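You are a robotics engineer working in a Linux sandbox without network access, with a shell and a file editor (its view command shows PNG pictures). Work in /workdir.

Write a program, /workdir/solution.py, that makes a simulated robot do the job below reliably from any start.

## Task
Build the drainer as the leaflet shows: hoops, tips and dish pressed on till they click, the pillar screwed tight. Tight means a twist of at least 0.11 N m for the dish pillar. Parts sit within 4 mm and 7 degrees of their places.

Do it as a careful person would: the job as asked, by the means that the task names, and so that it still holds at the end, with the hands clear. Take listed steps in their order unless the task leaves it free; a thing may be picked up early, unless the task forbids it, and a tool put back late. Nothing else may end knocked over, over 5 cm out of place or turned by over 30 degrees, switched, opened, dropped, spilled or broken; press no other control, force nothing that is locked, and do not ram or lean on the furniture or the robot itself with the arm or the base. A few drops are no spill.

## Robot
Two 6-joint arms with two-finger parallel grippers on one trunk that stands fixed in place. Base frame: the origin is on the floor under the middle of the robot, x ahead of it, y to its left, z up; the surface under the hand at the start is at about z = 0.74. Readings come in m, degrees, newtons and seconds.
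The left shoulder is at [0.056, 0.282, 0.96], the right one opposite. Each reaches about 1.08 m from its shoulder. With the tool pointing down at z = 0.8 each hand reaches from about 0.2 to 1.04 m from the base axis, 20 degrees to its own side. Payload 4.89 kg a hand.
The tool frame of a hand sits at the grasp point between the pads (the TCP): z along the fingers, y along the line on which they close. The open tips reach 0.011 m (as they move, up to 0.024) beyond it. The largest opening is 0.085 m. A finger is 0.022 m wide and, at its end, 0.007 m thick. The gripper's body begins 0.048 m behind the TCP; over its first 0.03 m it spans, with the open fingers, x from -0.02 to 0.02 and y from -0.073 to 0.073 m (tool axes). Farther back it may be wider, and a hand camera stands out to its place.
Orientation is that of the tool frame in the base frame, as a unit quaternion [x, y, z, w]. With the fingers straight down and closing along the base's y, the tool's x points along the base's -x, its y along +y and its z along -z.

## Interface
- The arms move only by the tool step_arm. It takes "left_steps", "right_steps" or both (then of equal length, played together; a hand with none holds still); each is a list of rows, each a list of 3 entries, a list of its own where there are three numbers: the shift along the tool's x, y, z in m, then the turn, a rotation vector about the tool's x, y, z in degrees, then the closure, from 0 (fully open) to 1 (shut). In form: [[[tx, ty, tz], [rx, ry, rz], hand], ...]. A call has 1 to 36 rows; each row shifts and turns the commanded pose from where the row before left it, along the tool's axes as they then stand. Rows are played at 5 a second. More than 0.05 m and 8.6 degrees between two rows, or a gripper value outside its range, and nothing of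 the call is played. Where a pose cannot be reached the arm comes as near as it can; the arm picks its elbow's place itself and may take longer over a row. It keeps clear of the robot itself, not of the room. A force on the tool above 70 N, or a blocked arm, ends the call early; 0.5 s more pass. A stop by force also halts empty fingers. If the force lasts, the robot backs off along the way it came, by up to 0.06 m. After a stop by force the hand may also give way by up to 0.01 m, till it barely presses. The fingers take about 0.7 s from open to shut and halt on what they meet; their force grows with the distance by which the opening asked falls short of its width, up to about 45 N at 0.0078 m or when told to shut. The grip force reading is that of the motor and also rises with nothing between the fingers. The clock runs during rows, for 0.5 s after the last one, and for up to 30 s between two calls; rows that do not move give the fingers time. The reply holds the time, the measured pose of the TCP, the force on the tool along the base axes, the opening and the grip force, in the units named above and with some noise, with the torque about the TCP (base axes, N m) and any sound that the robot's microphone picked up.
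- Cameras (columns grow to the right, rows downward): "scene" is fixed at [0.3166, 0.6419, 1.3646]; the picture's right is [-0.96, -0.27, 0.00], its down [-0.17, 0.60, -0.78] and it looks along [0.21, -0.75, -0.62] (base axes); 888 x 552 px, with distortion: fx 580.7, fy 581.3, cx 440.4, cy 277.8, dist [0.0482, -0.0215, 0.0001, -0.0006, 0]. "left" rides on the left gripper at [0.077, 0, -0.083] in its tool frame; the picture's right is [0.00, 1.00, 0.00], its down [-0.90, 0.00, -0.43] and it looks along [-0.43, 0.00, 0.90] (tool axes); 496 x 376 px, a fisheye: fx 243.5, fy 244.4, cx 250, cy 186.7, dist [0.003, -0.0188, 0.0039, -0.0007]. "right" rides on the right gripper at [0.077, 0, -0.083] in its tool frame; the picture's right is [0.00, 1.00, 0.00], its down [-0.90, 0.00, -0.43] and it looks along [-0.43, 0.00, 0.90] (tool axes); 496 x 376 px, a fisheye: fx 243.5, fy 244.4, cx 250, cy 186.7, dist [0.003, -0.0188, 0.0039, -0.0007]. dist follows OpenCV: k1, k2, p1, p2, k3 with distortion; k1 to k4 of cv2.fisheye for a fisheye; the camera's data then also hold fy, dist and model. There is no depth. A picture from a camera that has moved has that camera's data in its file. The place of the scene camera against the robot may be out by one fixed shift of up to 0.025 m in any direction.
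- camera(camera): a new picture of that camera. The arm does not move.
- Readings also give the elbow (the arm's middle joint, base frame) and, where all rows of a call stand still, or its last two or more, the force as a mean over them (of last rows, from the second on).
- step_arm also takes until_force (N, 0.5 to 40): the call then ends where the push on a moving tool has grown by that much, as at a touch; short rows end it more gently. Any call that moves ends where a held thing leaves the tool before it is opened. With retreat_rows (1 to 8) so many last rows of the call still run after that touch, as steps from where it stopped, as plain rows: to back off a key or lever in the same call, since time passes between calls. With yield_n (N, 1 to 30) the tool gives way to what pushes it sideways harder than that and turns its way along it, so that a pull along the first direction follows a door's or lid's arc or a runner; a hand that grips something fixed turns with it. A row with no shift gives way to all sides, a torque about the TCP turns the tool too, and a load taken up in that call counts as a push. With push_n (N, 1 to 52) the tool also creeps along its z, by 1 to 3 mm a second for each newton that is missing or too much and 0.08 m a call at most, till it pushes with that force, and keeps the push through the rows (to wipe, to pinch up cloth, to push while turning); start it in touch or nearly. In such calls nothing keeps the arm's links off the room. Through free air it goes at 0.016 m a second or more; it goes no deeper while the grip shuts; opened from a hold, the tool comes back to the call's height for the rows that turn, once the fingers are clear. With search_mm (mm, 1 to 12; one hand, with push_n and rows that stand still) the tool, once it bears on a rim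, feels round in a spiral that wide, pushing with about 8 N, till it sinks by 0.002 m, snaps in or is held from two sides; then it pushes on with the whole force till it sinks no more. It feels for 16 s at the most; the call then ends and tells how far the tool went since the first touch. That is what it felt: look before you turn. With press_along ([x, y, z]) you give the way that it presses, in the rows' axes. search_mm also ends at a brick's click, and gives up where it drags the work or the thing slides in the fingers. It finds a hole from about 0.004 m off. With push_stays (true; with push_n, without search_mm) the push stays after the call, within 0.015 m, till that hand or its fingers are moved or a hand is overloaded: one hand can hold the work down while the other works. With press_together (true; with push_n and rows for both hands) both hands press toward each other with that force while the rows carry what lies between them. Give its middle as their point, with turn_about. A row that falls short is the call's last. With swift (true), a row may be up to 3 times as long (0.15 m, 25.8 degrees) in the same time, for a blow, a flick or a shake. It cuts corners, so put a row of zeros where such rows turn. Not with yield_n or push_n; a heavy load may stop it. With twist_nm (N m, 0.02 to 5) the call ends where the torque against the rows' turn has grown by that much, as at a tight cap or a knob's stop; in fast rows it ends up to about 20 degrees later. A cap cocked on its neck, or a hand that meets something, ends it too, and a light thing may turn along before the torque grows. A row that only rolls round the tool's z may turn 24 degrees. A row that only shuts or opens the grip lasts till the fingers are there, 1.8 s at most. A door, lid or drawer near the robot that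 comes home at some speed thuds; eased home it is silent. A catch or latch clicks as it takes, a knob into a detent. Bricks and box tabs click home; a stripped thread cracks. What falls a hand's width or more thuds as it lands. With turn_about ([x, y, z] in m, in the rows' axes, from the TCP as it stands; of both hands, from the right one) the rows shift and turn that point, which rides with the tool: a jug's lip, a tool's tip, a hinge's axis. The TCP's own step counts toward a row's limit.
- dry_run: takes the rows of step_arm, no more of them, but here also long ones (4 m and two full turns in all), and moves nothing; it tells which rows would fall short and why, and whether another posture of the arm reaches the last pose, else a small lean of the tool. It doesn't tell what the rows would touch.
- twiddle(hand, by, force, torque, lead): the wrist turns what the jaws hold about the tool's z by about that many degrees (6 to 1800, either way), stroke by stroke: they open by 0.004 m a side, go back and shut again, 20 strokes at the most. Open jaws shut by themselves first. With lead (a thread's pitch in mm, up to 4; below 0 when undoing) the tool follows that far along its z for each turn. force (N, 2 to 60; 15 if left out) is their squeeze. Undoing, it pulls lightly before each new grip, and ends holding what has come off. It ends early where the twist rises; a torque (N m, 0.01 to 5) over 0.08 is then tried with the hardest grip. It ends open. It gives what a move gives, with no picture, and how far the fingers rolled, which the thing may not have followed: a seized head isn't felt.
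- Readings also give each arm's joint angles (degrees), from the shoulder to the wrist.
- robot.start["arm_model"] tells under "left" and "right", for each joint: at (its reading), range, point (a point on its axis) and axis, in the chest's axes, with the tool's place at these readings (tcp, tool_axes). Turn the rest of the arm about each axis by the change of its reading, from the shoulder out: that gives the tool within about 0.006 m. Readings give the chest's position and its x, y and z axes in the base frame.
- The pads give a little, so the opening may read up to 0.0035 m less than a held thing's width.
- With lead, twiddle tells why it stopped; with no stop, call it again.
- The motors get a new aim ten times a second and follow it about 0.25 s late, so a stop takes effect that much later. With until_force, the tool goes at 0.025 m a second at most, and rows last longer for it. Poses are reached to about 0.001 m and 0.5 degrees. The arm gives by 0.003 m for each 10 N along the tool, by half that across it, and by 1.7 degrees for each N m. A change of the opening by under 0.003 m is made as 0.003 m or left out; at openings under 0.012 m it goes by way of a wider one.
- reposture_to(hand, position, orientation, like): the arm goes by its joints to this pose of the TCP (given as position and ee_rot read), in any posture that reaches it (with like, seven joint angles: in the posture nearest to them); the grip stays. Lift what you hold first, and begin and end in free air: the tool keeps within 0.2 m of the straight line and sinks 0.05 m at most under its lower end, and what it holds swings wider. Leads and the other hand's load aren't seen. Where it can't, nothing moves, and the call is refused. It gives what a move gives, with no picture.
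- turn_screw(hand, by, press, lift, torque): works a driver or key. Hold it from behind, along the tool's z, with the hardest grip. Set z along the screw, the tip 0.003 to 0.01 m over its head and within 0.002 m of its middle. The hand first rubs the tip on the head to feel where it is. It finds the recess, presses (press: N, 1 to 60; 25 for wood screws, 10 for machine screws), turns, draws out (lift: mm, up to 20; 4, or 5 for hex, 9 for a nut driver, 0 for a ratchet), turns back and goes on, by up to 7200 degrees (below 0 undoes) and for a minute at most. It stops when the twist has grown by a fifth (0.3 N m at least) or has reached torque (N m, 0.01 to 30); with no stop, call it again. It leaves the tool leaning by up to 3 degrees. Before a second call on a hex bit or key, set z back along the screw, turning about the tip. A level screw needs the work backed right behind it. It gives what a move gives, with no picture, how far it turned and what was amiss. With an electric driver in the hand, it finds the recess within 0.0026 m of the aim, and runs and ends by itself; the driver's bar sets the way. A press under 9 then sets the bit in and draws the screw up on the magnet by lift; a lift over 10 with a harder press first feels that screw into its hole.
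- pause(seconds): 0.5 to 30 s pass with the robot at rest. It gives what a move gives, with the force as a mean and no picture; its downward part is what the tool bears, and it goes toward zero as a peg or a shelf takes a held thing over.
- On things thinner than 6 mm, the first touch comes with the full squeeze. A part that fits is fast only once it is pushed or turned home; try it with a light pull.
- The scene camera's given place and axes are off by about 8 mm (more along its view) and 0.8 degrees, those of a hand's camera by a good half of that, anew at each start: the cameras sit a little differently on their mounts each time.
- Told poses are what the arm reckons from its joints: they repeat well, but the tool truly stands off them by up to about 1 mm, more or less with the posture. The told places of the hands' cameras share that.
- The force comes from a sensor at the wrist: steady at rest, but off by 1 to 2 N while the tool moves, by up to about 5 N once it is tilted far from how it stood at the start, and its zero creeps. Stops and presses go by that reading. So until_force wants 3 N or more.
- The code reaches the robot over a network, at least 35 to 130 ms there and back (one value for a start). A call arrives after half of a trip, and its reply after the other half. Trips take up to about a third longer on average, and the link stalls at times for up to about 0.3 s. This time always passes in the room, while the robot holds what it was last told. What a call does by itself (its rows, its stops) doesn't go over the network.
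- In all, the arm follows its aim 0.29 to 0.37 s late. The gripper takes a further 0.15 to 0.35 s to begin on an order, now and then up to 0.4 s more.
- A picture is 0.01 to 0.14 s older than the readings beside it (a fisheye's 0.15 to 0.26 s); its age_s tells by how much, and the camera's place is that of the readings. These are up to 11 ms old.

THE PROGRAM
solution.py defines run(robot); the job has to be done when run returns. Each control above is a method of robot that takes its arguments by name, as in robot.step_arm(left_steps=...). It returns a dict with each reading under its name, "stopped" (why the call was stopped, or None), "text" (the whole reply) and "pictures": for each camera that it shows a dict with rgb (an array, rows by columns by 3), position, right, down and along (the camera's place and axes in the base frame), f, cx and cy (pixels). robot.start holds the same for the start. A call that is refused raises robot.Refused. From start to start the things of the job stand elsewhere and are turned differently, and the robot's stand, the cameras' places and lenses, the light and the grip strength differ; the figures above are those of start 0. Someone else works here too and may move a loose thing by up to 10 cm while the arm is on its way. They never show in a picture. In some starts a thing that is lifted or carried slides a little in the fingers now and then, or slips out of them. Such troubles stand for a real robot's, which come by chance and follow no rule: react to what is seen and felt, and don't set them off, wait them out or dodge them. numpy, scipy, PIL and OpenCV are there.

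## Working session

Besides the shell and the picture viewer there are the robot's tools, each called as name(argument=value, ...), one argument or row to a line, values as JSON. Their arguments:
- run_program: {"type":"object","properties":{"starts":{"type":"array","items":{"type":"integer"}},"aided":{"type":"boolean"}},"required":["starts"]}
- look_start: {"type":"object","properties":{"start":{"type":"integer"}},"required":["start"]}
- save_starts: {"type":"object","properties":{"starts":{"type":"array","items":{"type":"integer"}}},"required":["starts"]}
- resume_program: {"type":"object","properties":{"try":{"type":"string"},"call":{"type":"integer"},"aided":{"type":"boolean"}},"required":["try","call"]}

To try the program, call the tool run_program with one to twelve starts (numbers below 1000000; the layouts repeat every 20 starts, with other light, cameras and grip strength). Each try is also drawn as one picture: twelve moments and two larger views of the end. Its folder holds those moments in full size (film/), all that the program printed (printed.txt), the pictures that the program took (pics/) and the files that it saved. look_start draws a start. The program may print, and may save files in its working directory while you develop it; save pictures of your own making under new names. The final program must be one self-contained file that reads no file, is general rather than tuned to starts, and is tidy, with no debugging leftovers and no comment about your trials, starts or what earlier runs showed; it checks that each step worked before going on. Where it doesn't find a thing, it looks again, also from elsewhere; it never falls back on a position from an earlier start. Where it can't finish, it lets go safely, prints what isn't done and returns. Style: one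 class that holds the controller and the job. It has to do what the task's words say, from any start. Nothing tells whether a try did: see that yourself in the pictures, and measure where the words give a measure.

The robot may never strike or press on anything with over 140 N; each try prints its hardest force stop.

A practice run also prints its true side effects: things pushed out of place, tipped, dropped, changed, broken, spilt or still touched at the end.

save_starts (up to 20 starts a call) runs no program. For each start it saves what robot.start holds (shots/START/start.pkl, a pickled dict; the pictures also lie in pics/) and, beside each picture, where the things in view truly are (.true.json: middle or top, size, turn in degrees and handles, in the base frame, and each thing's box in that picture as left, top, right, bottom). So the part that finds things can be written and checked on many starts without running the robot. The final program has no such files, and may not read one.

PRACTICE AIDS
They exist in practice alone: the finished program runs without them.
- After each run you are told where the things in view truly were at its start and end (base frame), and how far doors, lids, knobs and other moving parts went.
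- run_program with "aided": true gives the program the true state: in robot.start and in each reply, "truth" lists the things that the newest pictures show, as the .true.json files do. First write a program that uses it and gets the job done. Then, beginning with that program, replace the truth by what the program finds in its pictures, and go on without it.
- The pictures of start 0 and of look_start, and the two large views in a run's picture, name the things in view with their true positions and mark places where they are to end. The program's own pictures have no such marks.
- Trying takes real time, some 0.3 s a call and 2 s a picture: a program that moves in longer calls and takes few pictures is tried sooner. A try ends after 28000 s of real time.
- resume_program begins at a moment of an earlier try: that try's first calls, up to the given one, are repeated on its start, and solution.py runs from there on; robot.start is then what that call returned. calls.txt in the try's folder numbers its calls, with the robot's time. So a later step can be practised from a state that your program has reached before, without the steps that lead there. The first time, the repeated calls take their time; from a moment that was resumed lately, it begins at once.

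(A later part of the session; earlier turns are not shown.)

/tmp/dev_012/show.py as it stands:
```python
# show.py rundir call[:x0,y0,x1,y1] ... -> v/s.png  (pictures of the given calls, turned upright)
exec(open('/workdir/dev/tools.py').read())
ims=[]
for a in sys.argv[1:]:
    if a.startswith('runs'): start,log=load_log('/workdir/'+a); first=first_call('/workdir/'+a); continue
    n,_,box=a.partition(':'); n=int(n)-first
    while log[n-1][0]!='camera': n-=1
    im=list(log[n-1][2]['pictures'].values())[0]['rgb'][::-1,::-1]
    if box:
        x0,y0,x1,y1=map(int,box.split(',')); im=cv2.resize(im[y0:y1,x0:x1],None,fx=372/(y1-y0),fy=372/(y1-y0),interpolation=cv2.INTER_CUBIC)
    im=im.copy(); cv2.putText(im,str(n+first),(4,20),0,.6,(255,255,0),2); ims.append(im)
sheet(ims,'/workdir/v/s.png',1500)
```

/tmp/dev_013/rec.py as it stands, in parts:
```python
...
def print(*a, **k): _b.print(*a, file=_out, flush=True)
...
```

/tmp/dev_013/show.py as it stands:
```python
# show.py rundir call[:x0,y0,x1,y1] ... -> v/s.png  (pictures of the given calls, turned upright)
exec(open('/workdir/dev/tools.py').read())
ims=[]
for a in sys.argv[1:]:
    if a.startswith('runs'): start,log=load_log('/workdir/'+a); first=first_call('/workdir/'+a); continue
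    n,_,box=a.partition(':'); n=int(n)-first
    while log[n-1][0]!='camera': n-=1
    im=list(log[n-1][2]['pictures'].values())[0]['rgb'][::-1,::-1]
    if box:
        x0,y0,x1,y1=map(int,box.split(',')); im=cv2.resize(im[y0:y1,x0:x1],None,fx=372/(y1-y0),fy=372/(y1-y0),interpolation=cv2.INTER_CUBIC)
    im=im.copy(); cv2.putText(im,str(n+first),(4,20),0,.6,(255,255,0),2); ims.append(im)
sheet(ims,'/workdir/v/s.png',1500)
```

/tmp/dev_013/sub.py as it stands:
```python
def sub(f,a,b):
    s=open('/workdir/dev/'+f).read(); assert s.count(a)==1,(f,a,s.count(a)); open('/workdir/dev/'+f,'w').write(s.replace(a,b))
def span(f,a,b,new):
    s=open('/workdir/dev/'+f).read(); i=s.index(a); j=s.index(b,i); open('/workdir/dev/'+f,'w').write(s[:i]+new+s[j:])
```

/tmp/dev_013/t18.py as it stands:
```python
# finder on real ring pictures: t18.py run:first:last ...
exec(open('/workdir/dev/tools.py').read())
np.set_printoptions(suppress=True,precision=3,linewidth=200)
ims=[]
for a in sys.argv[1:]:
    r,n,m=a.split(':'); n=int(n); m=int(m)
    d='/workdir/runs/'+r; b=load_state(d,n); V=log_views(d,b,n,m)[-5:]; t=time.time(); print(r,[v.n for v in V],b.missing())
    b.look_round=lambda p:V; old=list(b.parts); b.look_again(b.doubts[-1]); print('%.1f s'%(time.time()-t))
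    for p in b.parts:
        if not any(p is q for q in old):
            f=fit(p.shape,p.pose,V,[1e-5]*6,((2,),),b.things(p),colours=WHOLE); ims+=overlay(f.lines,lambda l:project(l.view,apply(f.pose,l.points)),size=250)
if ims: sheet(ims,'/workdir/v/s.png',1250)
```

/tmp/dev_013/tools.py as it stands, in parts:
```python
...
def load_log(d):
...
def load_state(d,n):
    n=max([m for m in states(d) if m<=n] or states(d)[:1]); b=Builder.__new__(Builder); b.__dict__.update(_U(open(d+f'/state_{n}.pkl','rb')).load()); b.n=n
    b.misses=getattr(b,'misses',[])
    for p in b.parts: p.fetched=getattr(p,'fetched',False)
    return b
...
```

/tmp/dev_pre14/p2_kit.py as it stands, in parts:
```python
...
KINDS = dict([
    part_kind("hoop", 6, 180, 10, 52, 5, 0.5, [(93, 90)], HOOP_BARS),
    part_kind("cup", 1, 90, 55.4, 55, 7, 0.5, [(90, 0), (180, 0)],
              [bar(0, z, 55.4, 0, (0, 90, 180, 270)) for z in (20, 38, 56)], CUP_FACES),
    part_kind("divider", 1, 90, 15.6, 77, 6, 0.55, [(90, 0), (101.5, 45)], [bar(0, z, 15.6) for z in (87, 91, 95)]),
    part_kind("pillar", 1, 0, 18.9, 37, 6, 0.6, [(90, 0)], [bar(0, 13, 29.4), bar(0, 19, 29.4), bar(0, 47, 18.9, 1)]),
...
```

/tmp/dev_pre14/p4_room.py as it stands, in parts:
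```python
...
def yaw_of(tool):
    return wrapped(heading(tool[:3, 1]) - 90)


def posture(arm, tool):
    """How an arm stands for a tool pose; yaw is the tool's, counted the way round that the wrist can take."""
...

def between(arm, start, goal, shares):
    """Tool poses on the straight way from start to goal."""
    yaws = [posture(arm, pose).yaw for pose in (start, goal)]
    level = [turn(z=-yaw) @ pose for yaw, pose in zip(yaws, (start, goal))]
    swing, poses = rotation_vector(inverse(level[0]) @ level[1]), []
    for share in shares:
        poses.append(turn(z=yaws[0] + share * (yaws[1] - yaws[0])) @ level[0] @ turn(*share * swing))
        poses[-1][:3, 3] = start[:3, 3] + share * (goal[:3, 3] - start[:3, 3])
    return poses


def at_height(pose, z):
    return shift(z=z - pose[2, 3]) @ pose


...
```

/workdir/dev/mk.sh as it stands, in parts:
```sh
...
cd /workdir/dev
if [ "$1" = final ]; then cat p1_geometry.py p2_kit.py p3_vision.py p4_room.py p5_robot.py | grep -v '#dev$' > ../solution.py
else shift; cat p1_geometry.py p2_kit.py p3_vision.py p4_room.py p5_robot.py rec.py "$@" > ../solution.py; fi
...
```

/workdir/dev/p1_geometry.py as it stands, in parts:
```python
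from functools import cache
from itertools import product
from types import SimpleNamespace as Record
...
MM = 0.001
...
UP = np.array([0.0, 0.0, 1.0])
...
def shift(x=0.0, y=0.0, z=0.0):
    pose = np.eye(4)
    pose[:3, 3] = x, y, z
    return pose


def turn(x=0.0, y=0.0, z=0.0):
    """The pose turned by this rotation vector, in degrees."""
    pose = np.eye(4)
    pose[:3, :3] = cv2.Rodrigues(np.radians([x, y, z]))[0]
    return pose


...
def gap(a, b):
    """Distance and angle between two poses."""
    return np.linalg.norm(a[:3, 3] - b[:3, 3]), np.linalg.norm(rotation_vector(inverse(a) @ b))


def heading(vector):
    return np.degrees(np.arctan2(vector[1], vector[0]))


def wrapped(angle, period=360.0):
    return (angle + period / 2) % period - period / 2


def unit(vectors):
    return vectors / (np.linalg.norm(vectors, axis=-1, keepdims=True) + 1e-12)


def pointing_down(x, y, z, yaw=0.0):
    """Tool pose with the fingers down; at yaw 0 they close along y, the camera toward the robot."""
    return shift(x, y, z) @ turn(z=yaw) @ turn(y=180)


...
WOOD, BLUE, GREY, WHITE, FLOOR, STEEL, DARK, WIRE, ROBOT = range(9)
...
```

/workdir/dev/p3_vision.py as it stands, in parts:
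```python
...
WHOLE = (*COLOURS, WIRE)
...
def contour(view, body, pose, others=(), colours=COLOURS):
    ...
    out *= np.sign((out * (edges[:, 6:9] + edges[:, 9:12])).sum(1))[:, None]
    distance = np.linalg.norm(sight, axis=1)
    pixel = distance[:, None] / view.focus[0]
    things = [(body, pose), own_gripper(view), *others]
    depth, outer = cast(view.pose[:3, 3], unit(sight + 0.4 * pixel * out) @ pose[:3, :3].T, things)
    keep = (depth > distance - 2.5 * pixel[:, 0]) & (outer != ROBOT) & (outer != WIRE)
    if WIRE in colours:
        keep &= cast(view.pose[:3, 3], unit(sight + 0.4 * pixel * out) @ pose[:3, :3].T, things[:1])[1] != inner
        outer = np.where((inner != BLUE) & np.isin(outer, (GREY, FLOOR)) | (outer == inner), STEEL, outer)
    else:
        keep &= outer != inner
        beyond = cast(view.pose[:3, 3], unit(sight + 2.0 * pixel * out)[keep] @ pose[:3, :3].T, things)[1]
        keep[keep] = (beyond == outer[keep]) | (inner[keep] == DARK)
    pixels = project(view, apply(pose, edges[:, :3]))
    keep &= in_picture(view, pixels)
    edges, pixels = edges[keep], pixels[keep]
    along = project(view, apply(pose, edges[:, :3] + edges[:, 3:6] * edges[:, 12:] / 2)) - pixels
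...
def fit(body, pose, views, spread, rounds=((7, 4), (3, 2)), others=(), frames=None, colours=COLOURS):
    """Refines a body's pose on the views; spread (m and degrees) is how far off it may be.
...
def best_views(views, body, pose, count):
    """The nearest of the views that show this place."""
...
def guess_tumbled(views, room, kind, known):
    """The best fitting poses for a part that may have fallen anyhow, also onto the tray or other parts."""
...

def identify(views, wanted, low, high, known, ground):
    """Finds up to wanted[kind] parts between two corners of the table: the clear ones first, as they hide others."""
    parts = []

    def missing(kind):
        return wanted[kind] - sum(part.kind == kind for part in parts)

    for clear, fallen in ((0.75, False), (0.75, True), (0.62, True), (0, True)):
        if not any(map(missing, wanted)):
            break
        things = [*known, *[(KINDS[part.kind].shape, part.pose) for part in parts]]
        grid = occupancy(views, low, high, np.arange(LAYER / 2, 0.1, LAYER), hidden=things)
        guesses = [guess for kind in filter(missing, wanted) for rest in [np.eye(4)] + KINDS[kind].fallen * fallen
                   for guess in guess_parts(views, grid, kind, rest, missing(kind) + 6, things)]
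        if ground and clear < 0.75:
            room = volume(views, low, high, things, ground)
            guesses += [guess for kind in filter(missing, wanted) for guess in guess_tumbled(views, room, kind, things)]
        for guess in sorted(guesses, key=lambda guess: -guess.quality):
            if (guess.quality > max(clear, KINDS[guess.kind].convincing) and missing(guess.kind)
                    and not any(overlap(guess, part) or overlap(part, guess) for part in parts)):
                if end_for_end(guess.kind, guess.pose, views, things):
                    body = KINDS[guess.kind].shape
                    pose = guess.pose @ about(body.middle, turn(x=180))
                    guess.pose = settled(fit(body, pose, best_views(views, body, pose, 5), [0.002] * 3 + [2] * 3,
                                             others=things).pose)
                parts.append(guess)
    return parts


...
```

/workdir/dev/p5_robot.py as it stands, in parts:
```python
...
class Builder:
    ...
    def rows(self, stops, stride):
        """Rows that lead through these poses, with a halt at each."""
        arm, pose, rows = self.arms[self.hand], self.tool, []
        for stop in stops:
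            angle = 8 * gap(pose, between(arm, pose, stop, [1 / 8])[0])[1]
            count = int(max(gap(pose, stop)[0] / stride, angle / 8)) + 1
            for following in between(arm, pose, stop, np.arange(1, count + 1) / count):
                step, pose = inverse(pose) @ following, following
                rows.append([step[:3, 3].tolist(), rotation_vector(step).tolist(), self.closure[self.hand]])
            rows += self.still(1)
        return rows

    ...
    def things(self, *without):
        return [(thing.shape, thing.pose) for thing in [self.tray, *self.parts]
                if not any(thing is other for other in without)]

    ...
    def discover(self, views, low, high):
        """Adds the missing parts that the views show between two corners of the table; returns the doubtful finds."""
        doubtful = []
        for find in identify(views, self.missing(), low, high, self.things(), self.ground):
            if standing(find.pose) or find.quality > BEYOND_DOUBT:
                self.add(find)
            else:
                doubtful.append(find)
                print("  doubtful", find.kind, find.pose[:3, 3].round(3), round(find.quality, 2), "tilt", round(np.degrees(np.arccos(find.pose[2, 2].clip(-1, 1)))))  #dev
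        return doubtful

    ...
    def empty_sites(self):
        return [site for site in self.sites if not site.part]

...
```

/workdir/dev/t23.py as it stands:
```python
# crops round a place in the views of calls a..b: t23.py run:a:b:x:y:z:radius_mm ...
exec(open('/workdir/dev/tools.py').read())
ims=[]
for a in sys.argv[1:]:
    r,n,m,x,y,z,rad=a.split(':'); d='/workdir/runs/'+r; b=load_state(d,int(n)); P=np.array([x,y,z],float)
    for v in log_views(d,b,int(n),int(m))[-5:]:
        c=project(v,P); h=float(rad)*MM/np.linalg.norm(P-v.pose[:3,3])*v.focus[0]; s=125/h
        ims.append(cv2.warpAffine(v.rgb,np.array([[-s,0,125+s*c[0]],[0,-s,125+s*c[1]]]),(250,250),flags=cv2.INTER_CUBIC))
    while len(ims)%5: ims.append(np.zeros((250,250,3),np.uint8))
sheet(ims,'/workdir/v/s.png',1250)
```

```bash
cd /workdir/dev; cp p3_vision.py /tmp/p3_a.py; python - <<'E'
from sub import *
sub('p3_vision.py','''        outer = np.where((inner != BLUE) & np.isin(outer, (GREY, FLOOR)) | (outer == inner), STEEL, outer)''',
'''        outer = np.where(~np.isin(inner, (BLUE, GREY)) & np.isin(outer, (GREY, FLOOR)) | (outer == inner), STEEL, outer)''')
E
python t18.py 013_start85:335:346 013_start85:397:408 013_start96:525:536 013_start96:590:601 013_start84:411:422 | cut -c1-120 | grep -v "confirm\|tray"; python t23.py 013_start84:411:422:0.62:-0.032:0.762:70
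```

```text
013_start85 [338, 340, 342, 344, 346] {'peg': 1}
      tumbled peg 0.7 [ 0.496 -0.048  0.759] [1.   0.01 0.03] -1.9
      tumbled peg 0.69 [ 0.497 -0.048  0.759] [1.   0.01 0.01] -1.2
      tumbled peg 0.69 [ 0.496 -0.048  0.758] [1.   0.01 0.05] -2.2
      tumbled peg 0.5 [ 0.506 -0.048  0.758] [1.   0.02 0.04] -2.2
      tumbled peg 0.43 [ 0.52  -0.049  0.759] [1.   0.05 0.02] -1.7
  doubtful peg [ 0.496 -0.048  0.759] 0.65 tilt 89
5.8 s
013_start85 [400, 402, 404, 406, 408] {'peg': 2}
      tumbled peg 0.71 [ 0.497 -0.048  0.759] [1.   0.02 0.02] -1.2
      tumbled peg 0.7 [ 0.497 -0.048  0.76 ] [1.   0.01 0.01] -0.9
      tumbled peg 0.67 [ 0.546 -0.013  0.761] [-0.14  0.98 -0.1 ] -2.2
      tumbled peg 0.67 [ 0.546 -0.013  0.762] [-0.14  0.98 -0.11] -2.2
      tumbled peg 0.68 [ 0.497 -0.048  0.758] [1.   0.02 0.04] -2.1
  doubtful peg [ 0.497 -0.048  0.759] 0.66 tilt 89
  doubtful peg [ 0.546 -0.013  0.761] 0.62 tilt 96
3.8 s
013_start96 [528, 530, 532, 534, 536] {'peg': 1}
      tumbled peg 0.48 [0.558 0.004 0.762] [-0.08  0.99 -0.09] -1.2
      tumbled peg 0.36 [0.557 0.029 0.765] [-0.12  0.97 -0.19] -2.2
      tumbled peg 0.36 [0.559 0.007 0.776] [-0.1   0.95 -0.31] -2.2
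      tumbled peg 0.33 [0.557 0.037 0.755] [-0.14  0.99 -0.02] -2.2
      tumbled peg 0.43 [0.557 0.003 0.767] [-0.07  0.99 -0.14] 0.2
      tumbled peg 0.48 [0.558 0.004 0.762] [-0.08  0.99 -0.09] -1.2
      tumbled peg 0.36 [0.557 0.029 0.765] [-0.12  0.97 -0.19] -2.2
      tumbled peg 0.36 [0.559 0.007 0.776] [-0.1   0.95 -0.31] -2.2
      tumbled peg 0.33 [0.557 0.037 0.755] [-0.14  0.99 -0.02] -2.2
      tumbled peg 0.43 [0.557 0.003 0.767] [-0.07  0.99 -0.14] 0.2
8.9 s
013_start96 [593, 595, 597, 599, 601] {'peg': 2}
      tumbled peg 0.65 [ 0.55  -0.045  0.76 ] [ 1.   -0.03 -0.  ] -0.8
      tumbled peg 0.59 [ 0.55  -0.045  0.758] [1.   0.   0.08] -2.2
      tumbled peg 0.51 [ 0.552 -0.044  0.769] [ 0.97 -0.05 -0.24] -2.2
      tumbled peg 0.64 [ 0.552 -0.044  0.764] [ 1.   -0.05 -0.08] -0.1
      tumbled peg 0.42 [0.559 0.004 0.761] [-0.1   0.99 -0.07] -0.5
      tumbled peg 0.65 [ 0.55  -0.045  0.76 ] [ 1.   -0.03 -0.  ] -0.8
      tumbled peg 0.59 [ 0.55  -0.045  0.758] [1.   0.   0.08] -2.2
      tumbled peg 0.51 [ 0.552 -0.044  0.769] [ 0.97 -0.05 -0.24] -2.2
      tumbled peg 0.64 [ 0.552 -0.044  0.764] [ 1.   -0.05 -0.08] -0.1
      tumbled peg 0.42 [0.559 0.004 0.761] [-0.1   0.99 -0.07] -0.5
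  doubtful peg [ 0.55  -0.045  0.76 ] 0.6 tilt 90
8.0 s
013_start84 [414, 416, 418, 420, 422] {'peg': 1}
      tumbled peg 0.46 [ 0.587 -0.031  0.751] [ 0.77 -0.09  0.63] -2.2
      tumbled peg 0.44 [ 0.593 -0.03   0.75 ] [ 0.54 -0.07  0.84] -2.2
      tumbled peg 0.36 [ 0.59  -0.034  0.749] [0.45 0.13 0.88] -2.0
      tumbled peg 0.36 [ 0.598 -0.033  0.751] [0.29 0.05 0.95] -0.4
      tumbled peg 0.34 [0.795 0.069 0.754] [-0.23 -0.26  0.94] 9.9
      tumbled peg 0.46 [ 0.587 -0.031  0.751] [ 0.77 -0.09  0.63] -2.2
      tumbled peg 0.44 [ 0.593 -0.03   0.75 ] [ 0.54 -0.07  0.84] -2.2
      tumbled peg 0.36 [ 0.59  -0.034  0.749] [0.45 0.13 0.88] -2.0
      tumbled peg 0.36 [ 0.598 -0.033  0.751] [0.29 0.05 0.95] -0.4
      tumbled peg 0.34 [0.795 0.069 0.754] [-0.23 -0.26  0.94] 9.9
4.9 s
```

View /workdir/v/s.png

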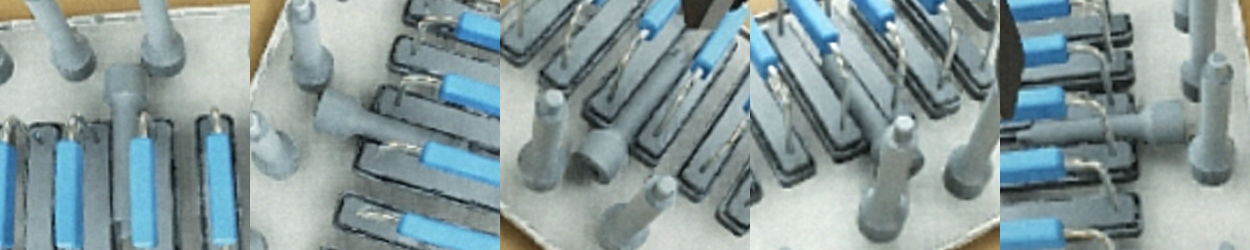

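```bash
cd /workdir; cp /tmp/p3_a.py dev/p3_vision.py; grep -n -A22 "test drop pillar" runs/013_start89/log.txt | cut -c1-130 | grep -v tumbled; for s in 86 90 91; do echo == $s; grep -B7 -A2 "falls short" runs/013_start$s/log.txt | cut -c1-200 | head -24; done; python dev/show.py runs/013_start89 235 237 239 241 243 231
```

```text
146:Mishap: test drop pillar
147-== checkpoint 243
148-search [ 0.53  -0.132] {'pillar': 1}
149-   tray 0.86 6489 [-0.09 -0.    0.51  0.03 -0.12 -0.  ]
150-   confirm peg 0.93 524 [0.3 0.4 0. ]
151-   confirm peg 0.97 533 [-0.   0.4  0. ]
152-   confirm tip 0.92 164 [0.1 0.  0. ]
153-   confirm tip 0.94 227 [-0.1  0.2  0. ]
164-search [ 0.49 -0.02] {'pillar': 1}
165-   tray 0.84 7764 [ 0.08  0.12  0.45  0.03 -0.14  0.02]
166-   confirm peg 0.95 429 [0.6 0.1 0. ]
167-   confirm tip 0.94 237 [-0.2  0.2  0. ]
168-   confirm tip 0.94 221 [ 0.  -0.1  0. ]
== 86
pick hoop right [0.576 0.169 0.749] yaw -56 to 0 lean 48 45 w 4 16 3.5 cost 11.7 t 644.1
      #323 step_arm {} 653.1 ['right hand out of reach, approached as far as the arm can: row 17 (row 17: joint 3 at its ']
   move off 62.73 116.43
      #324 step_arm {} 654.1 ['right hand out of reach, approached as far as the arm can: row 1 (row 1: joint 3 at its en']
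   move off 61.2 114.99
      #325 step_arm {} 655.0 ['right hand out of reach, approached as far as the arm can: row 1 (row 1: joint 3 at its en']
   move off 60.13 113.6
Mishap: the right arm falls short of its aim
== checkpoint 325
search [0.651 0.098] {}
== 90
pick divider right [ 0.715 -0.213  0.772] yaw -60 to -45 lean 57 45 w 16 28 10.0 cost 3.3 t 787.0
      #387 step_arm {} 795.5 ['right hand out of reach, approached as far as the arm can: row 20 (row 20: joint 3 at its ']
   move off 88.47 71.4
      #388 step_arm {} 796.5 ['right hand out of reach, approached as far as the arm can: row 1 (row 1: joint 3 at its en']
   move off 85.58 69.36
      #389 step_arm {} 797.5 ['right hand out of reach, approached as far as the arm can: row 1 (row 1: joint 3 at its en']
   move off 83.8 67.29
Mishap: the right arm falls short of its aim
== checkpoint 389
search [ 0.767 -0.334] {}
--
pick divider right [ 0.715 -0.212  0.772] yaw -60 to -44 lean 58 45 w 16 28 10.0 cost 3.3 t 816.4
      #401 step_arm {} 823.3 ['right hand out of reach, approached as far as the arm can: row 18 (row 18: joint 3 at its ']
   move off 62.33 75.36
      #402 step_arm {} 824.3 ['right hand out of reach, approached as far as the arm can: row 1 (row 1: joint 3 at its en']
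   move off 61.12 74.19
      #403 step_arm {} 825.3 ['right hand out of reach, approached as far as the arm can: row 1 (row 1: joint 3 at its en']
   move off 60.15 73.0
Mishap: the right arm falls short of its aim
== checkpoint 403
search [ 0.784 -0.374] {}
== 91
pick dish right [ 0.657 -0.159  0.767] yaw 72 to -31 lean 60 45 w 57 69 10.0 cost 62.6 t 775.1
      #331 step_arm {} 785.9 ['right hand out of reach, approached as far as the arm can: row 19 (row 19: joint 3 at its ']
   move off 61.82 47.56
      #332 step_arm {} 786.9 ['right hand out of reach, approached as far as the arm can: row 1 (row 1: joint 3 at its en']
   move off 55.85 43.62
      #333 step_arm {} 787.9 ['right hand out of reach, approached as far as the arm can: row 1 (row 1: joint 3 at its en']
   move off 50.23 40.18
Mishap: the right arm falls short of its aim
== checkpoint 333
search [ 0.657 -0.076] {}
--
pick dish right [ 0.657 -0.159  0.767] yaw 79 to -30 lean 59 45 w 57 69 10.0 cost 59.8 t 805.8
      #345 step_arm {} 815.8 ['right hand out of reach, approached as far as the arm can: row 19 (row 19: joint 3 at its ']
   move off 61.68 49.98
      #346 step_arm {} 816.7 ['right hand out of reach, approached as far as the arm can: row 1 (row 1: joint 3 at its en']
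   move off 56.99 46.54
      #347 step_arm {} 817.6 ['right hand out of reach, approached as far as the arm can: row 1 (row 1: joint 3 at its en']
   move off 52.32 42.8
Mishap: the right arm falls short of its aim
== checkpoint 347
search [ 0.654 -0.067] {}
```

View /workdir/v/s.png

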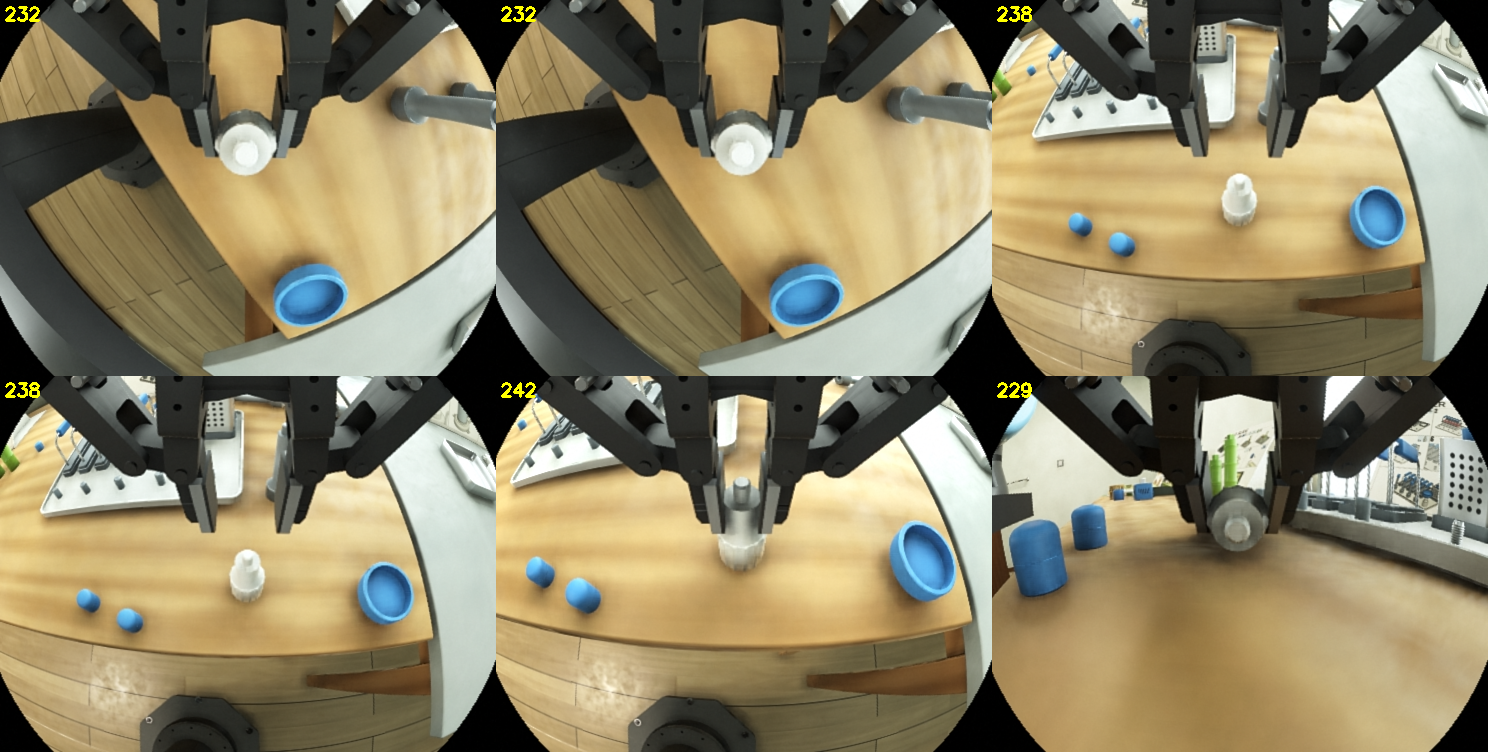

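```bash
cd /workdir; python dev/show.py runs/013_start89 246 248 250 252 254 261; cat > dev/t26.py <<'E'
exec(open('/workdir/dev/tools.py').read())
np.set_printoptions(suppress=True,precision=3,linewidth=200)
for r,a,c in (('013_start86',320,323),('013_start90',385,387),('013_start91',329,331)):
    d='/workdir/runs/'+r; start,log=load_log(d); b=load_state(d,a)
    if r=='013_start86': print(start['arm_model']['right']['range'])
    for n,(nm,k,rp) in enumerate(log,1):
        if a<=n<=c and nm!='camera':
            print(n,rp['right_position'],rp['right_joint angles'])
            if n==c:
                print([l for l in rp['text'].split('\n') if 'reach' in l])
                M=shift(*last['right_position']); M[:3,:3]=Rotation.from_quat(last['right_ee_rot']).as_matrix()
                for i,(t,w,cl) in enumerate(k['right_steps']):
                    M=M@shift(*t)@turn(*w); p=posture(b.arms['right'],M)
                    if i%2==0: print('   ',i,M[:3,3],M[:3,2],'yaw %.0f roll %.0f skew %.2f stretch %.2f'%(p.yaw,p.roll,p.skew,p.stretch))
        if nm!='camera': last=rp
E
python dev/t26.py
```

```text
[[-170.0, 170.0], [-95.0, 112.0], [0.0, 0.0], [2.0, 164.0], [-66.0, 273.0], [-170.0, 170.0], [-175.0, 175.0]]
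321 [0.6401, 0.1358, 0.9296] [34.3, 46.7, 0.0, 55.1, 101.6, 90.4, -147.6]
323 [0.6584, 0.1112, 0.8942] [34.9, 74.4, 0.0, 4.2, 56.1, 99.8, -22.1]
['right hand out of reach, approached as far as the arm can: row 17 (row 17: joint 3 at its end (1 is at the shoulder); short by 0.003 m and 8.0 degrees)']
    0 [0.641 0.134 0.927] [ 0.029 -0.008 -1.   ] yaw 174 roll 140 skew 0.02 stretch 0.88
    2 [0.644 0.131 0.923] [ 0.077 -0.034 -0.997] yaw 159 roll 124 skew 0.07 stretch 0.87
    4 [0.646 0.128 0.919] [ 0.109 -0.084 -0.991] yaw 144 roll 108 skew 0.13 stretch 0.87
    6 [0.649 0.125 0.914] [ 0.117 -0.15  -0.982] yaw 128 roll 92 skew 0.19 stretch 0.88
    8 [0.651 0.122 0.91 ] [ 0.094 -0.224 -0.97 ] yaw 113 roll 76 skew 0.24 stretch 0.90
    10 [0.654 0.119 0.905] [ 0.039 -0.292 -0.956] yaw 98 roll 60 skew 0.26 stretch 0.93
    12 [0.656 0.116 0.901] [-0.046 -0.342 -0.939] yaw 82 roll 45 skew 0.25 stretch 0.96
    14 [0.659 0.113 0.896] [-0.155 -0.363 -0.919] yaw 67 roll 31 skew 0.20 stretch 0.99
    16 [0.661 0.11  0.892] [-0.276 -0.347 -0.896] yaw 51 roll 17 skew 0.13 stretch 1.02
    18 [0.664 0.107 0.887] [-0.397 -0.29  -0.871] yaw 36 roll 4 skew 0.03 stretch 1.03
    20 [0.666 0.104 0.883] [-0.503 -0.191 -0.843] yaw 21 roll 9 skew 0.08 stretch 1.04
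    22 [0.668 0.101 0.879] [-0.58  -0.055 -0.813] yaw 5 roll 22 skew 0.22 stretch 1.03
    24 [0.671 0.098 0.874] [-0.617  0.109 -0.779] yaw -10 roll 34 skew 0.35 stretch 1.01
    26 [0.673 0.095 0.87 ] [-0.604  0.286 -0.744] yaw -25 roll 47 skew 0.49 stretch 0.98
    28 [0.676 0.092 0.865] [-0.537  0.462 -0.706] yaw -41 roll 60 skew 0.61 stretch 0.93
    30 [0.678 0.089 0.861] [-0.417  0.619 -0.665] yaw -56 roll 73 skew 0.71 stretch 0.86
    32 [0.678 0.089 0.839] [-0.417  0.619 -0.665] yaw -56 roll 73 skew 0.71 stretch 0.86
    34 [0.678 0.089 0.839] [-0.417  0.619 -0.665] yaw -56 roll 73 skew 0.71 stretch 0.86
385 [0.7497, -0.2303, 0.9303] [4.6, 33.9, 0.0, 77.1, 110.9, 90.0, -148.9]
387 [0.7883, -0.3303, 0.8957] [-1.3, 75.1, 0.0, 3.4, 40.6, 96.4, -8.0]
['right hand out of reach, approached as far as the arm can: row 20 (row 20: joint 3 at its end (1 is at the shoulder); short by 0.005 m and 6.0 degrees)']
    0 [ 0.752 -0.236  0.928] [ 0.028 -0.02  -0.999] yaw 146 roll 141 skew 0.02 stretch 0.77
    2 [ 0.756 -0.246  0.925] [ 0.068 -0.081 -0.994] yaw 131 roll 126 skew 0.09 stretch 0.77
    4 [ 0.76  -0.256  0.921] [ 0.074 -0.161 -0.984] yaw 115 roll 110 skew 0.17 stretch 0.77
    6 [ 0.764 -0.267  0.918] [ 0.041 -0.245 -0.969] yaw 100 roll 94 skew 0.25 stretch 0.79
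    8 [ 0.769 -0.277  0.914] [-0.031 -0.316 -0.948] yaw 85 roll 78 skew 0.31 stretch 0.81
    10 [ 0.773 -0.288  0.91 ] [-0.137 -0.36  -0.923] yaw 70 roll 63 skew 0.34 stretch 0.85
    12 [ 0.777 -0.298  0.907] [-0.265 -0.365 -0.893] yaw 54 roll 49 skew 0.34 stretch 0.89
    14 [ 0.781 -0.309  0.903] [-0.4   -0.322 -0.858] yaw 39 roll 35 skew 0.30 stretch 0.94
    16 [ 0.786 -0.319  0.9  ] [-0.526 -0.231 -0.818] yaw 24 roll 22 skew 0.22 stretch 0.97
    18 [ 0.79  -0.33   0.896] [-0.625 -0.093 -0.775] yaw 8 roll 10 skew 0.11 stretch 1.01
    20 [ 0.794 -0.34   0.892] [-0.681  0.081 -0.728] yaw -7 roll 2 skew 0.02 stretch 1.02
    22 [ 0.798 -0.351  0.889] [-0.682  0.276 -0.677] yaw -22 roll 14 skew 0.17 stretch 1.03
    24 [ 0.802 -0.361  0.885] [-0.623  0.473 -0.623] yaw -37 roll 25 skew 0.33 stretch 1.02
    26 [ 0.807 -0.372  0.881] [-0.502  0.654 -0.566] yaw -53 roll 37 skew 0.49 stretch 0.99
    28 [ 0.809 -0.377  0.88 ] [-0.421  0.732 -0.536] yaw -60 roll 42 skew 0.57 stretch 0.97
    30 [ 0.809 -0.377  0.823] [-0.421  0.732 -0.536] yaw -60 roll 42 skew 0.57 stretch 0.96
    32 [ 0.809 -0.377  0.823] [-0.421  0.732 -0.536] yaw -60 roll 42 skew 0.57 stretch 0.96
329 [0.6916, -0.043, 0.9298] [20.3, 36.6, 0.0, 72.6, 109.1, 89.9, 127.8]
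331 [0.6783, -0.0612, 0.8784] [20.9, 78.0, 0.0, 1.3, 35.4, 94.5, -4.6]
['right hand out of reach, approached as far as the arm can: row 19 (row 19: joint 3 at its end (1 is at the shoulder); short by 0.003 m and 8.0 degrees)']
    0 [ 0.691 -0.044  0.927] [ 0.005  0.043 -0.999] yaw -100 roll 120 skew 0.04 stretch 0.80
    2 [ 0.69  -0.046  0.921] [-0.014  0.128 -0.992] yaw -85 roll 103 skew 0.13 stretch 0.78
    4 [ 0.688 -0.048  0.915] [-0.075  0.2   -0.977] yaw -70 roll 86 skew 0.21 stretch 0.78
    6 [ 0.687 -0.05   0.91 ] [-0.172  0.243 -0.955] yaw -55 roll 70 skew 0.28 stretch 0.80
    8 [ 0.686 -0.052  0.904] [-0.291  0.243 -0.925] yaw -40 roll 54 skew 0.31 stretch 0.83
    10 [ 0.684 -0.054  0.898] [-0.416  0.193 -0.889] yaw -25 roll 39 skew 0.29 stretch 0.87
    12 [ 0.683 -0.056  0.892] [-0.525  0.092 -0.846] yaw -10 roll 25 skew 0.23 stretch 0.92
    14 [ 0.681 -0.058  0.887] [-0.602 -0.053 -0.796] yaw 5 roll 12 skew 0.13 stretch 0.96
    16 [ 0.68  -0.06   0.881] [-0.631 -0.23  -0.741] yaw 20 roll 0 skew 0.01 stretch 0.99
    18 [ 0.679 -0.062  0.875] [-0.601 -0.42  -0.68 ] yaw 35 roll 12 skew 0.16 stretch 1.01
    20 [ 0.677 -0.063  0.869] [-0.509 -0.604 -0.613] yaw 50 roll 24 skew 0.33 stretch 1.02
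    22 [ 0.676 -0.065  0.864] [-0.357 -0.76  -0.542] yaw 65 roll 36 skew 0.49 stretch 1.00
    24 [ 0.675 -0.066  0.861] [-0.262 -0.822 -0.505] yaw 72 roll 42 skew 0.58 stretch 0.99
    26 [ 0.679 -0.064  0.817] [-0.262 -0.822 -0.505] yaw 72 roll 42 skew 0.58 stretch 0.99
```

View /workdir/v/s.png

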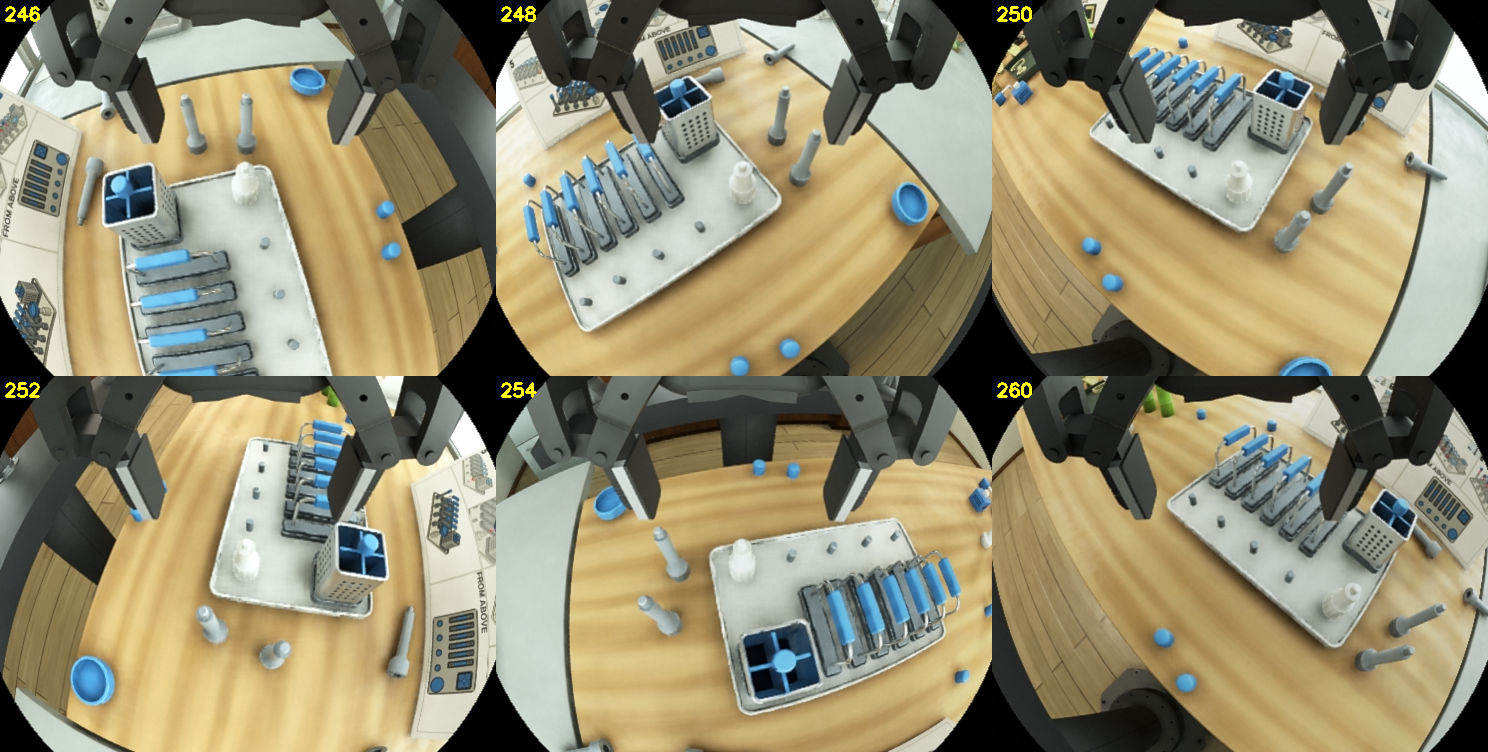

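```bash
cd /workdir/dev; python - <<'E'
from sub import *
span('p4_room.py','def between(','def at_height','''def between(arm, start, goal, shares):
    """Tool poses on the straight way from start to goal; the wrist rolls the way round that it can."""
    ends = []
    for pose in (start, goal):
        axis, yaw = np.cross(pose[:3, 2], UP), posture(arm, pose).yaw
        lean = unit(axis) * heading([-pose[2, 2], np.linalg.norm(axis)])
        ends.append(np.r_[pose[:3, 3], lean, yaw + wrapped(yaw_of(turn(*-lean) @ pose) - yaw)])
    return [shift(*mix[:3]) @ turn(*mix[3:6]) @ pointing_down(0, 0, 0, mix[6])
            for mix in ends[0] + np.outer(shares, ends[1] - ends[0])]


''')
sub('p5_robot.py','''            angle = 8 * gap(pose, between(arm, pose, stop, [1 / 8])[0])[1]
''','''            angle = 8 * max(gap(*pair)[1] for pair in pairwise(between(arm, pose, stop, np.linspace(0, 1, 9))))
''')
sub('p1_geometry.py','from itertools import product','from itertools import pairwise, product')
sub('p3_vision.py','''def identify(views, wanted, low, high, known, ground):
    """Finds up to wanted[kind] parts between two corners of the table: the clear ones first, as they hide others."""
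''','''def guess_landed(views, kind, pose, known):
    """The best fitting pose for a part that may be sitting at its site."""
    body = KINDS[kind].shape
    found = fit(body, pose, best_views(views, body, pose, 5), [0.001, 0.001, 0.004, 1, 1, 1], ((5, 3), (2.5, 2)),
                known, colours=WHOLE)
    print("      landed", kind, round(found.quality, 2), round(found.seen), ((found.pose - pose)[:3, 3] / MM).round(1))  #dev
    return Record(kind=kind, pose=found.pose, quality=found.quality - 0.05)


def identify(views, wanted, low, high, known, ground, sites):
    """Finds up to wanted[kind] parts between two corners of the table: the clear ones first, as they hide others.

    Once the ground is mapped, it also looks for parts that have tumbled, or landed at the (kind, pose) sites."""
''')
sub('p3_vision.py','''guess_tumbled(views, room, kind, things)]
''','''guess_tumbled(views, room, kind, things)]
            guesses += [guess_landed(views, kind, pose, things) for kind, pose in sites if kind in wanted and missing(kind)]
''')
sub('p5_robot.py','''        doubtful = []
        for find in identify(views, self.missing(), low, high, self.things(), self.ground):''','''        sites = [(site.kind, site.host.part.pose @ site.pose @ shift(z=site.within / 2))
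                 for site in self.empty_sites() if site.host.part]
        doubtful = []
        for find in identify(views, self.missing(), low, high, self.things(), self.ground, sites):''')
E
python t18.py 013_start89:243:254 013_start85:335:346 013_start84:411:422 013_start83:563:574 | cut -c1-120 | grep -v "confirm\|tray"; grep -l "test drop hoop" ../runs/013*/log.txt | head -3; grep -A1 "test drop" ../runs/013*/log.txt | grep -v "^--" | paste - - | sed 's/.*013_start\([0-9]*\).*drop \([a-z]*\).*checkpoint \([0-9]*\)/\1:\2:\3/' | tr '\n' ' '
```

```text
013_start89 [246, 248, 250, 252, 254] {'pillar': 1}
      tumbled pillar 0.35 [ 0.596 -0.084  0.755] [-0.   -0.66  0.75] -2.1
      tumbled pillar 0.34 [ 0.598 -0.093  0.759] [-0.21  0.41  0.89] -0.2
      tumbled pillar 0.33 [ 0.606 -0.091  0.762] [-0.65  0.33  0.69] 1.2
      tumbled pillar 0.3 [ 0.605 -0.101  0.753] [-0.38  0.48  0.79] -4.4
      tumbled pillar 0.34 [ 0.594 -0.078  0.777] [ 0.11 -0.92 -0.37] 0.3
      landed pillar 0.67 629 [ 0.2 -0.   1. ]
      tumbled pillar 0.35 [ 0.596 -0.084  0.755] [-0.   -0.66  0.75] -2.1
      tumbled pillar 0.34 [ 0.598 -0.093  0.759] [-0.21  0.41  0.89] -0.2
      tumbled pillar 0.33 [ 0.606 -0.091  0.762] [-0.65  0.33  0.69] 1.2
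      tumbled pillar 0.3 [ 0.605 -0.101  0.753] [-0.38  0.48  0.79] -4.4
      tumbled pillar 0.34 [ 0.594 -0.078  0.777] [ 0.11 -0.92 -0.37] 0.3
      landed pillar 0.67 629 [ 0.2 -0.   1. ]
  doubtful pillar [ 0.531 -0.132  0.753] 0.62 tilt 0
5.6 s
013_start85 [338, 340, 342, 344, 346] {'peg': 1}
      tumbled peg 0.72 [ 0.497 -0.048  0.759] [1.   0.01 0.02] -1.7
      tumbled peg 0.58 [ 0.497 -0.051  0.767] [ 0.99  0.06 -0.09] 0.5
      tumbled peg 0.56 [ 0.507 -0.048  0.758] [1.   0.02 0.06] -2.2
      tumbled peg 0.58 [ 0.494 -0.046  0.751] [ 0.98 -0.03  0.22] -2.2
      tumbled peg 0.51 [ 0.52  -0.049  0.755] [0.99 0.05 0.14] -2.2
      landed peg 0.1 667 [ 0.5 -0.3  1.6]
      landed peg 0.07 692 [-0.3 -0.3 -2.7]
      landed peg 0.14 594 [-0.5  0.8  7.2]
      landed peg 0.11 516 [0.  0.3 5.7]
  doubtful peg [ 0.497 -0.048  0.759] 0.67 tilt 89
4.1 s
013_start84 [414, 416, 418, 420, 422] {'peg': 1}
      tumbled peg 0.53 [ 0.583 -0.031  0.754] [ 0.8  -0.1   0.59] -2.1
      tumbled peg 0.53 [ 0.591 -0.031  0.749] [ 0.56 -0.07  0.83] -2.2
      tumbled peg 0.5 [ 0.59  -0.033  0.75 ] [0.45 0.12 0.88] -2.2
      tumbled peg 0.45 [ 0.6   -0.039  0.749] [0.27 0.1  0.96] -2.2
      tumbled peg 0.34 [0.795 0.069 0.754] [-0.23 -0.26  0.94] 9.9
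      landed peg 0.09 678 [-0.2  0.1  1.4]
      tumbled peg 0.53 [ 0.583 -0.031  0.754] [ 0.8  -0.1   0.59] -2.1
      tumbled peg 0.53 [ 0.591 -0.031  0.749] [ 0.56 -0.07  0.83] -2.2
      tumbled peg 0.5 [ 0.59  -0.033  0.75 ] [0.45 0.12 0.88] -2.2
      tumbled peg 0.45 [ 0.6   -0.039  0.749] [0.27 0.1  0.96] -2.2
      tumbled peg 0.34 [0.795 0.069 0.754] [-0.23 -0.26  0.94] 9.9
      landed peg 0.09 678 [-0.2  0.1  1.4]
4.9 s
013_start83 [566, 568, 570, 572, 574] {'tip': 1}
      tumbled tip 0.95 [0.654 0.223 0.742] [0.21 0.2  0.96] -0.3
      tumbled tip 0.92 [0.661 0.228 0.759] [-0.49 -0.32 -0.81] -1.9
      tumbled tip 0.68 [0.648 0.219 0.754] [ 0.8   0.57 -0.21] 1.8
      landed tip 0.08 442 [-0.   0.   1.4]
  part tip [0.658 0.226 0.76 ] 0.9 tilt 162
2.6 s
../runs/013_start80/log.txt
../runs/013_start81/log.txt
../runs/013_start86/log.txt
80:hoop:111 80:cup:201 80:divider:247 80:dish:352 80:peg:500 80:tip:551 80:tip:642 81:hoop:141 81:cup:193 81:divider:298 81:dish:395 81:peg:446 81:peg:541 81:tip:662 83:cup:148 83:divider:193 83:pillar:236 83:dish:306 83:peg:351 83:peg:409 83:tip:475 83:tip:563 84:divider:221 84:dish:318 84:peg:411 84:tip:462 84:tip:495 84:tip:665 85:divider:157 85:pillar:259 85:dish:295 85:peg:335 85:peg:397 86:hoop:89 86:hoop:202 86:hoop:311 86:cup:371 86:dish:448 89:divider:163 89:pillar:243 89:peg:342 89:peg:410 89:peg:453 90:hoop:53 90:hoop:100 90:hoop:169 90:hoop:214 90:hoop:263 90:cup:310 90:divider:342 90:pillar:462 90:tip:600 91:hoop:81 91:hoop:162 91:cup:238 91:dish:319 91:peg:411 91:peg:437 91:tip:538 93:cup:142 93:divider:173 93:dish:235 96:hoop:58 96:cup:334 96:divider:377 96:dish:473 96:peg:525 96:peg:590 97:hoop:54 97:hoop:162 97:cup:196 97:divider:262 97:dish:352 97:peg:384 97:peg:428 97:peg:459 
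```

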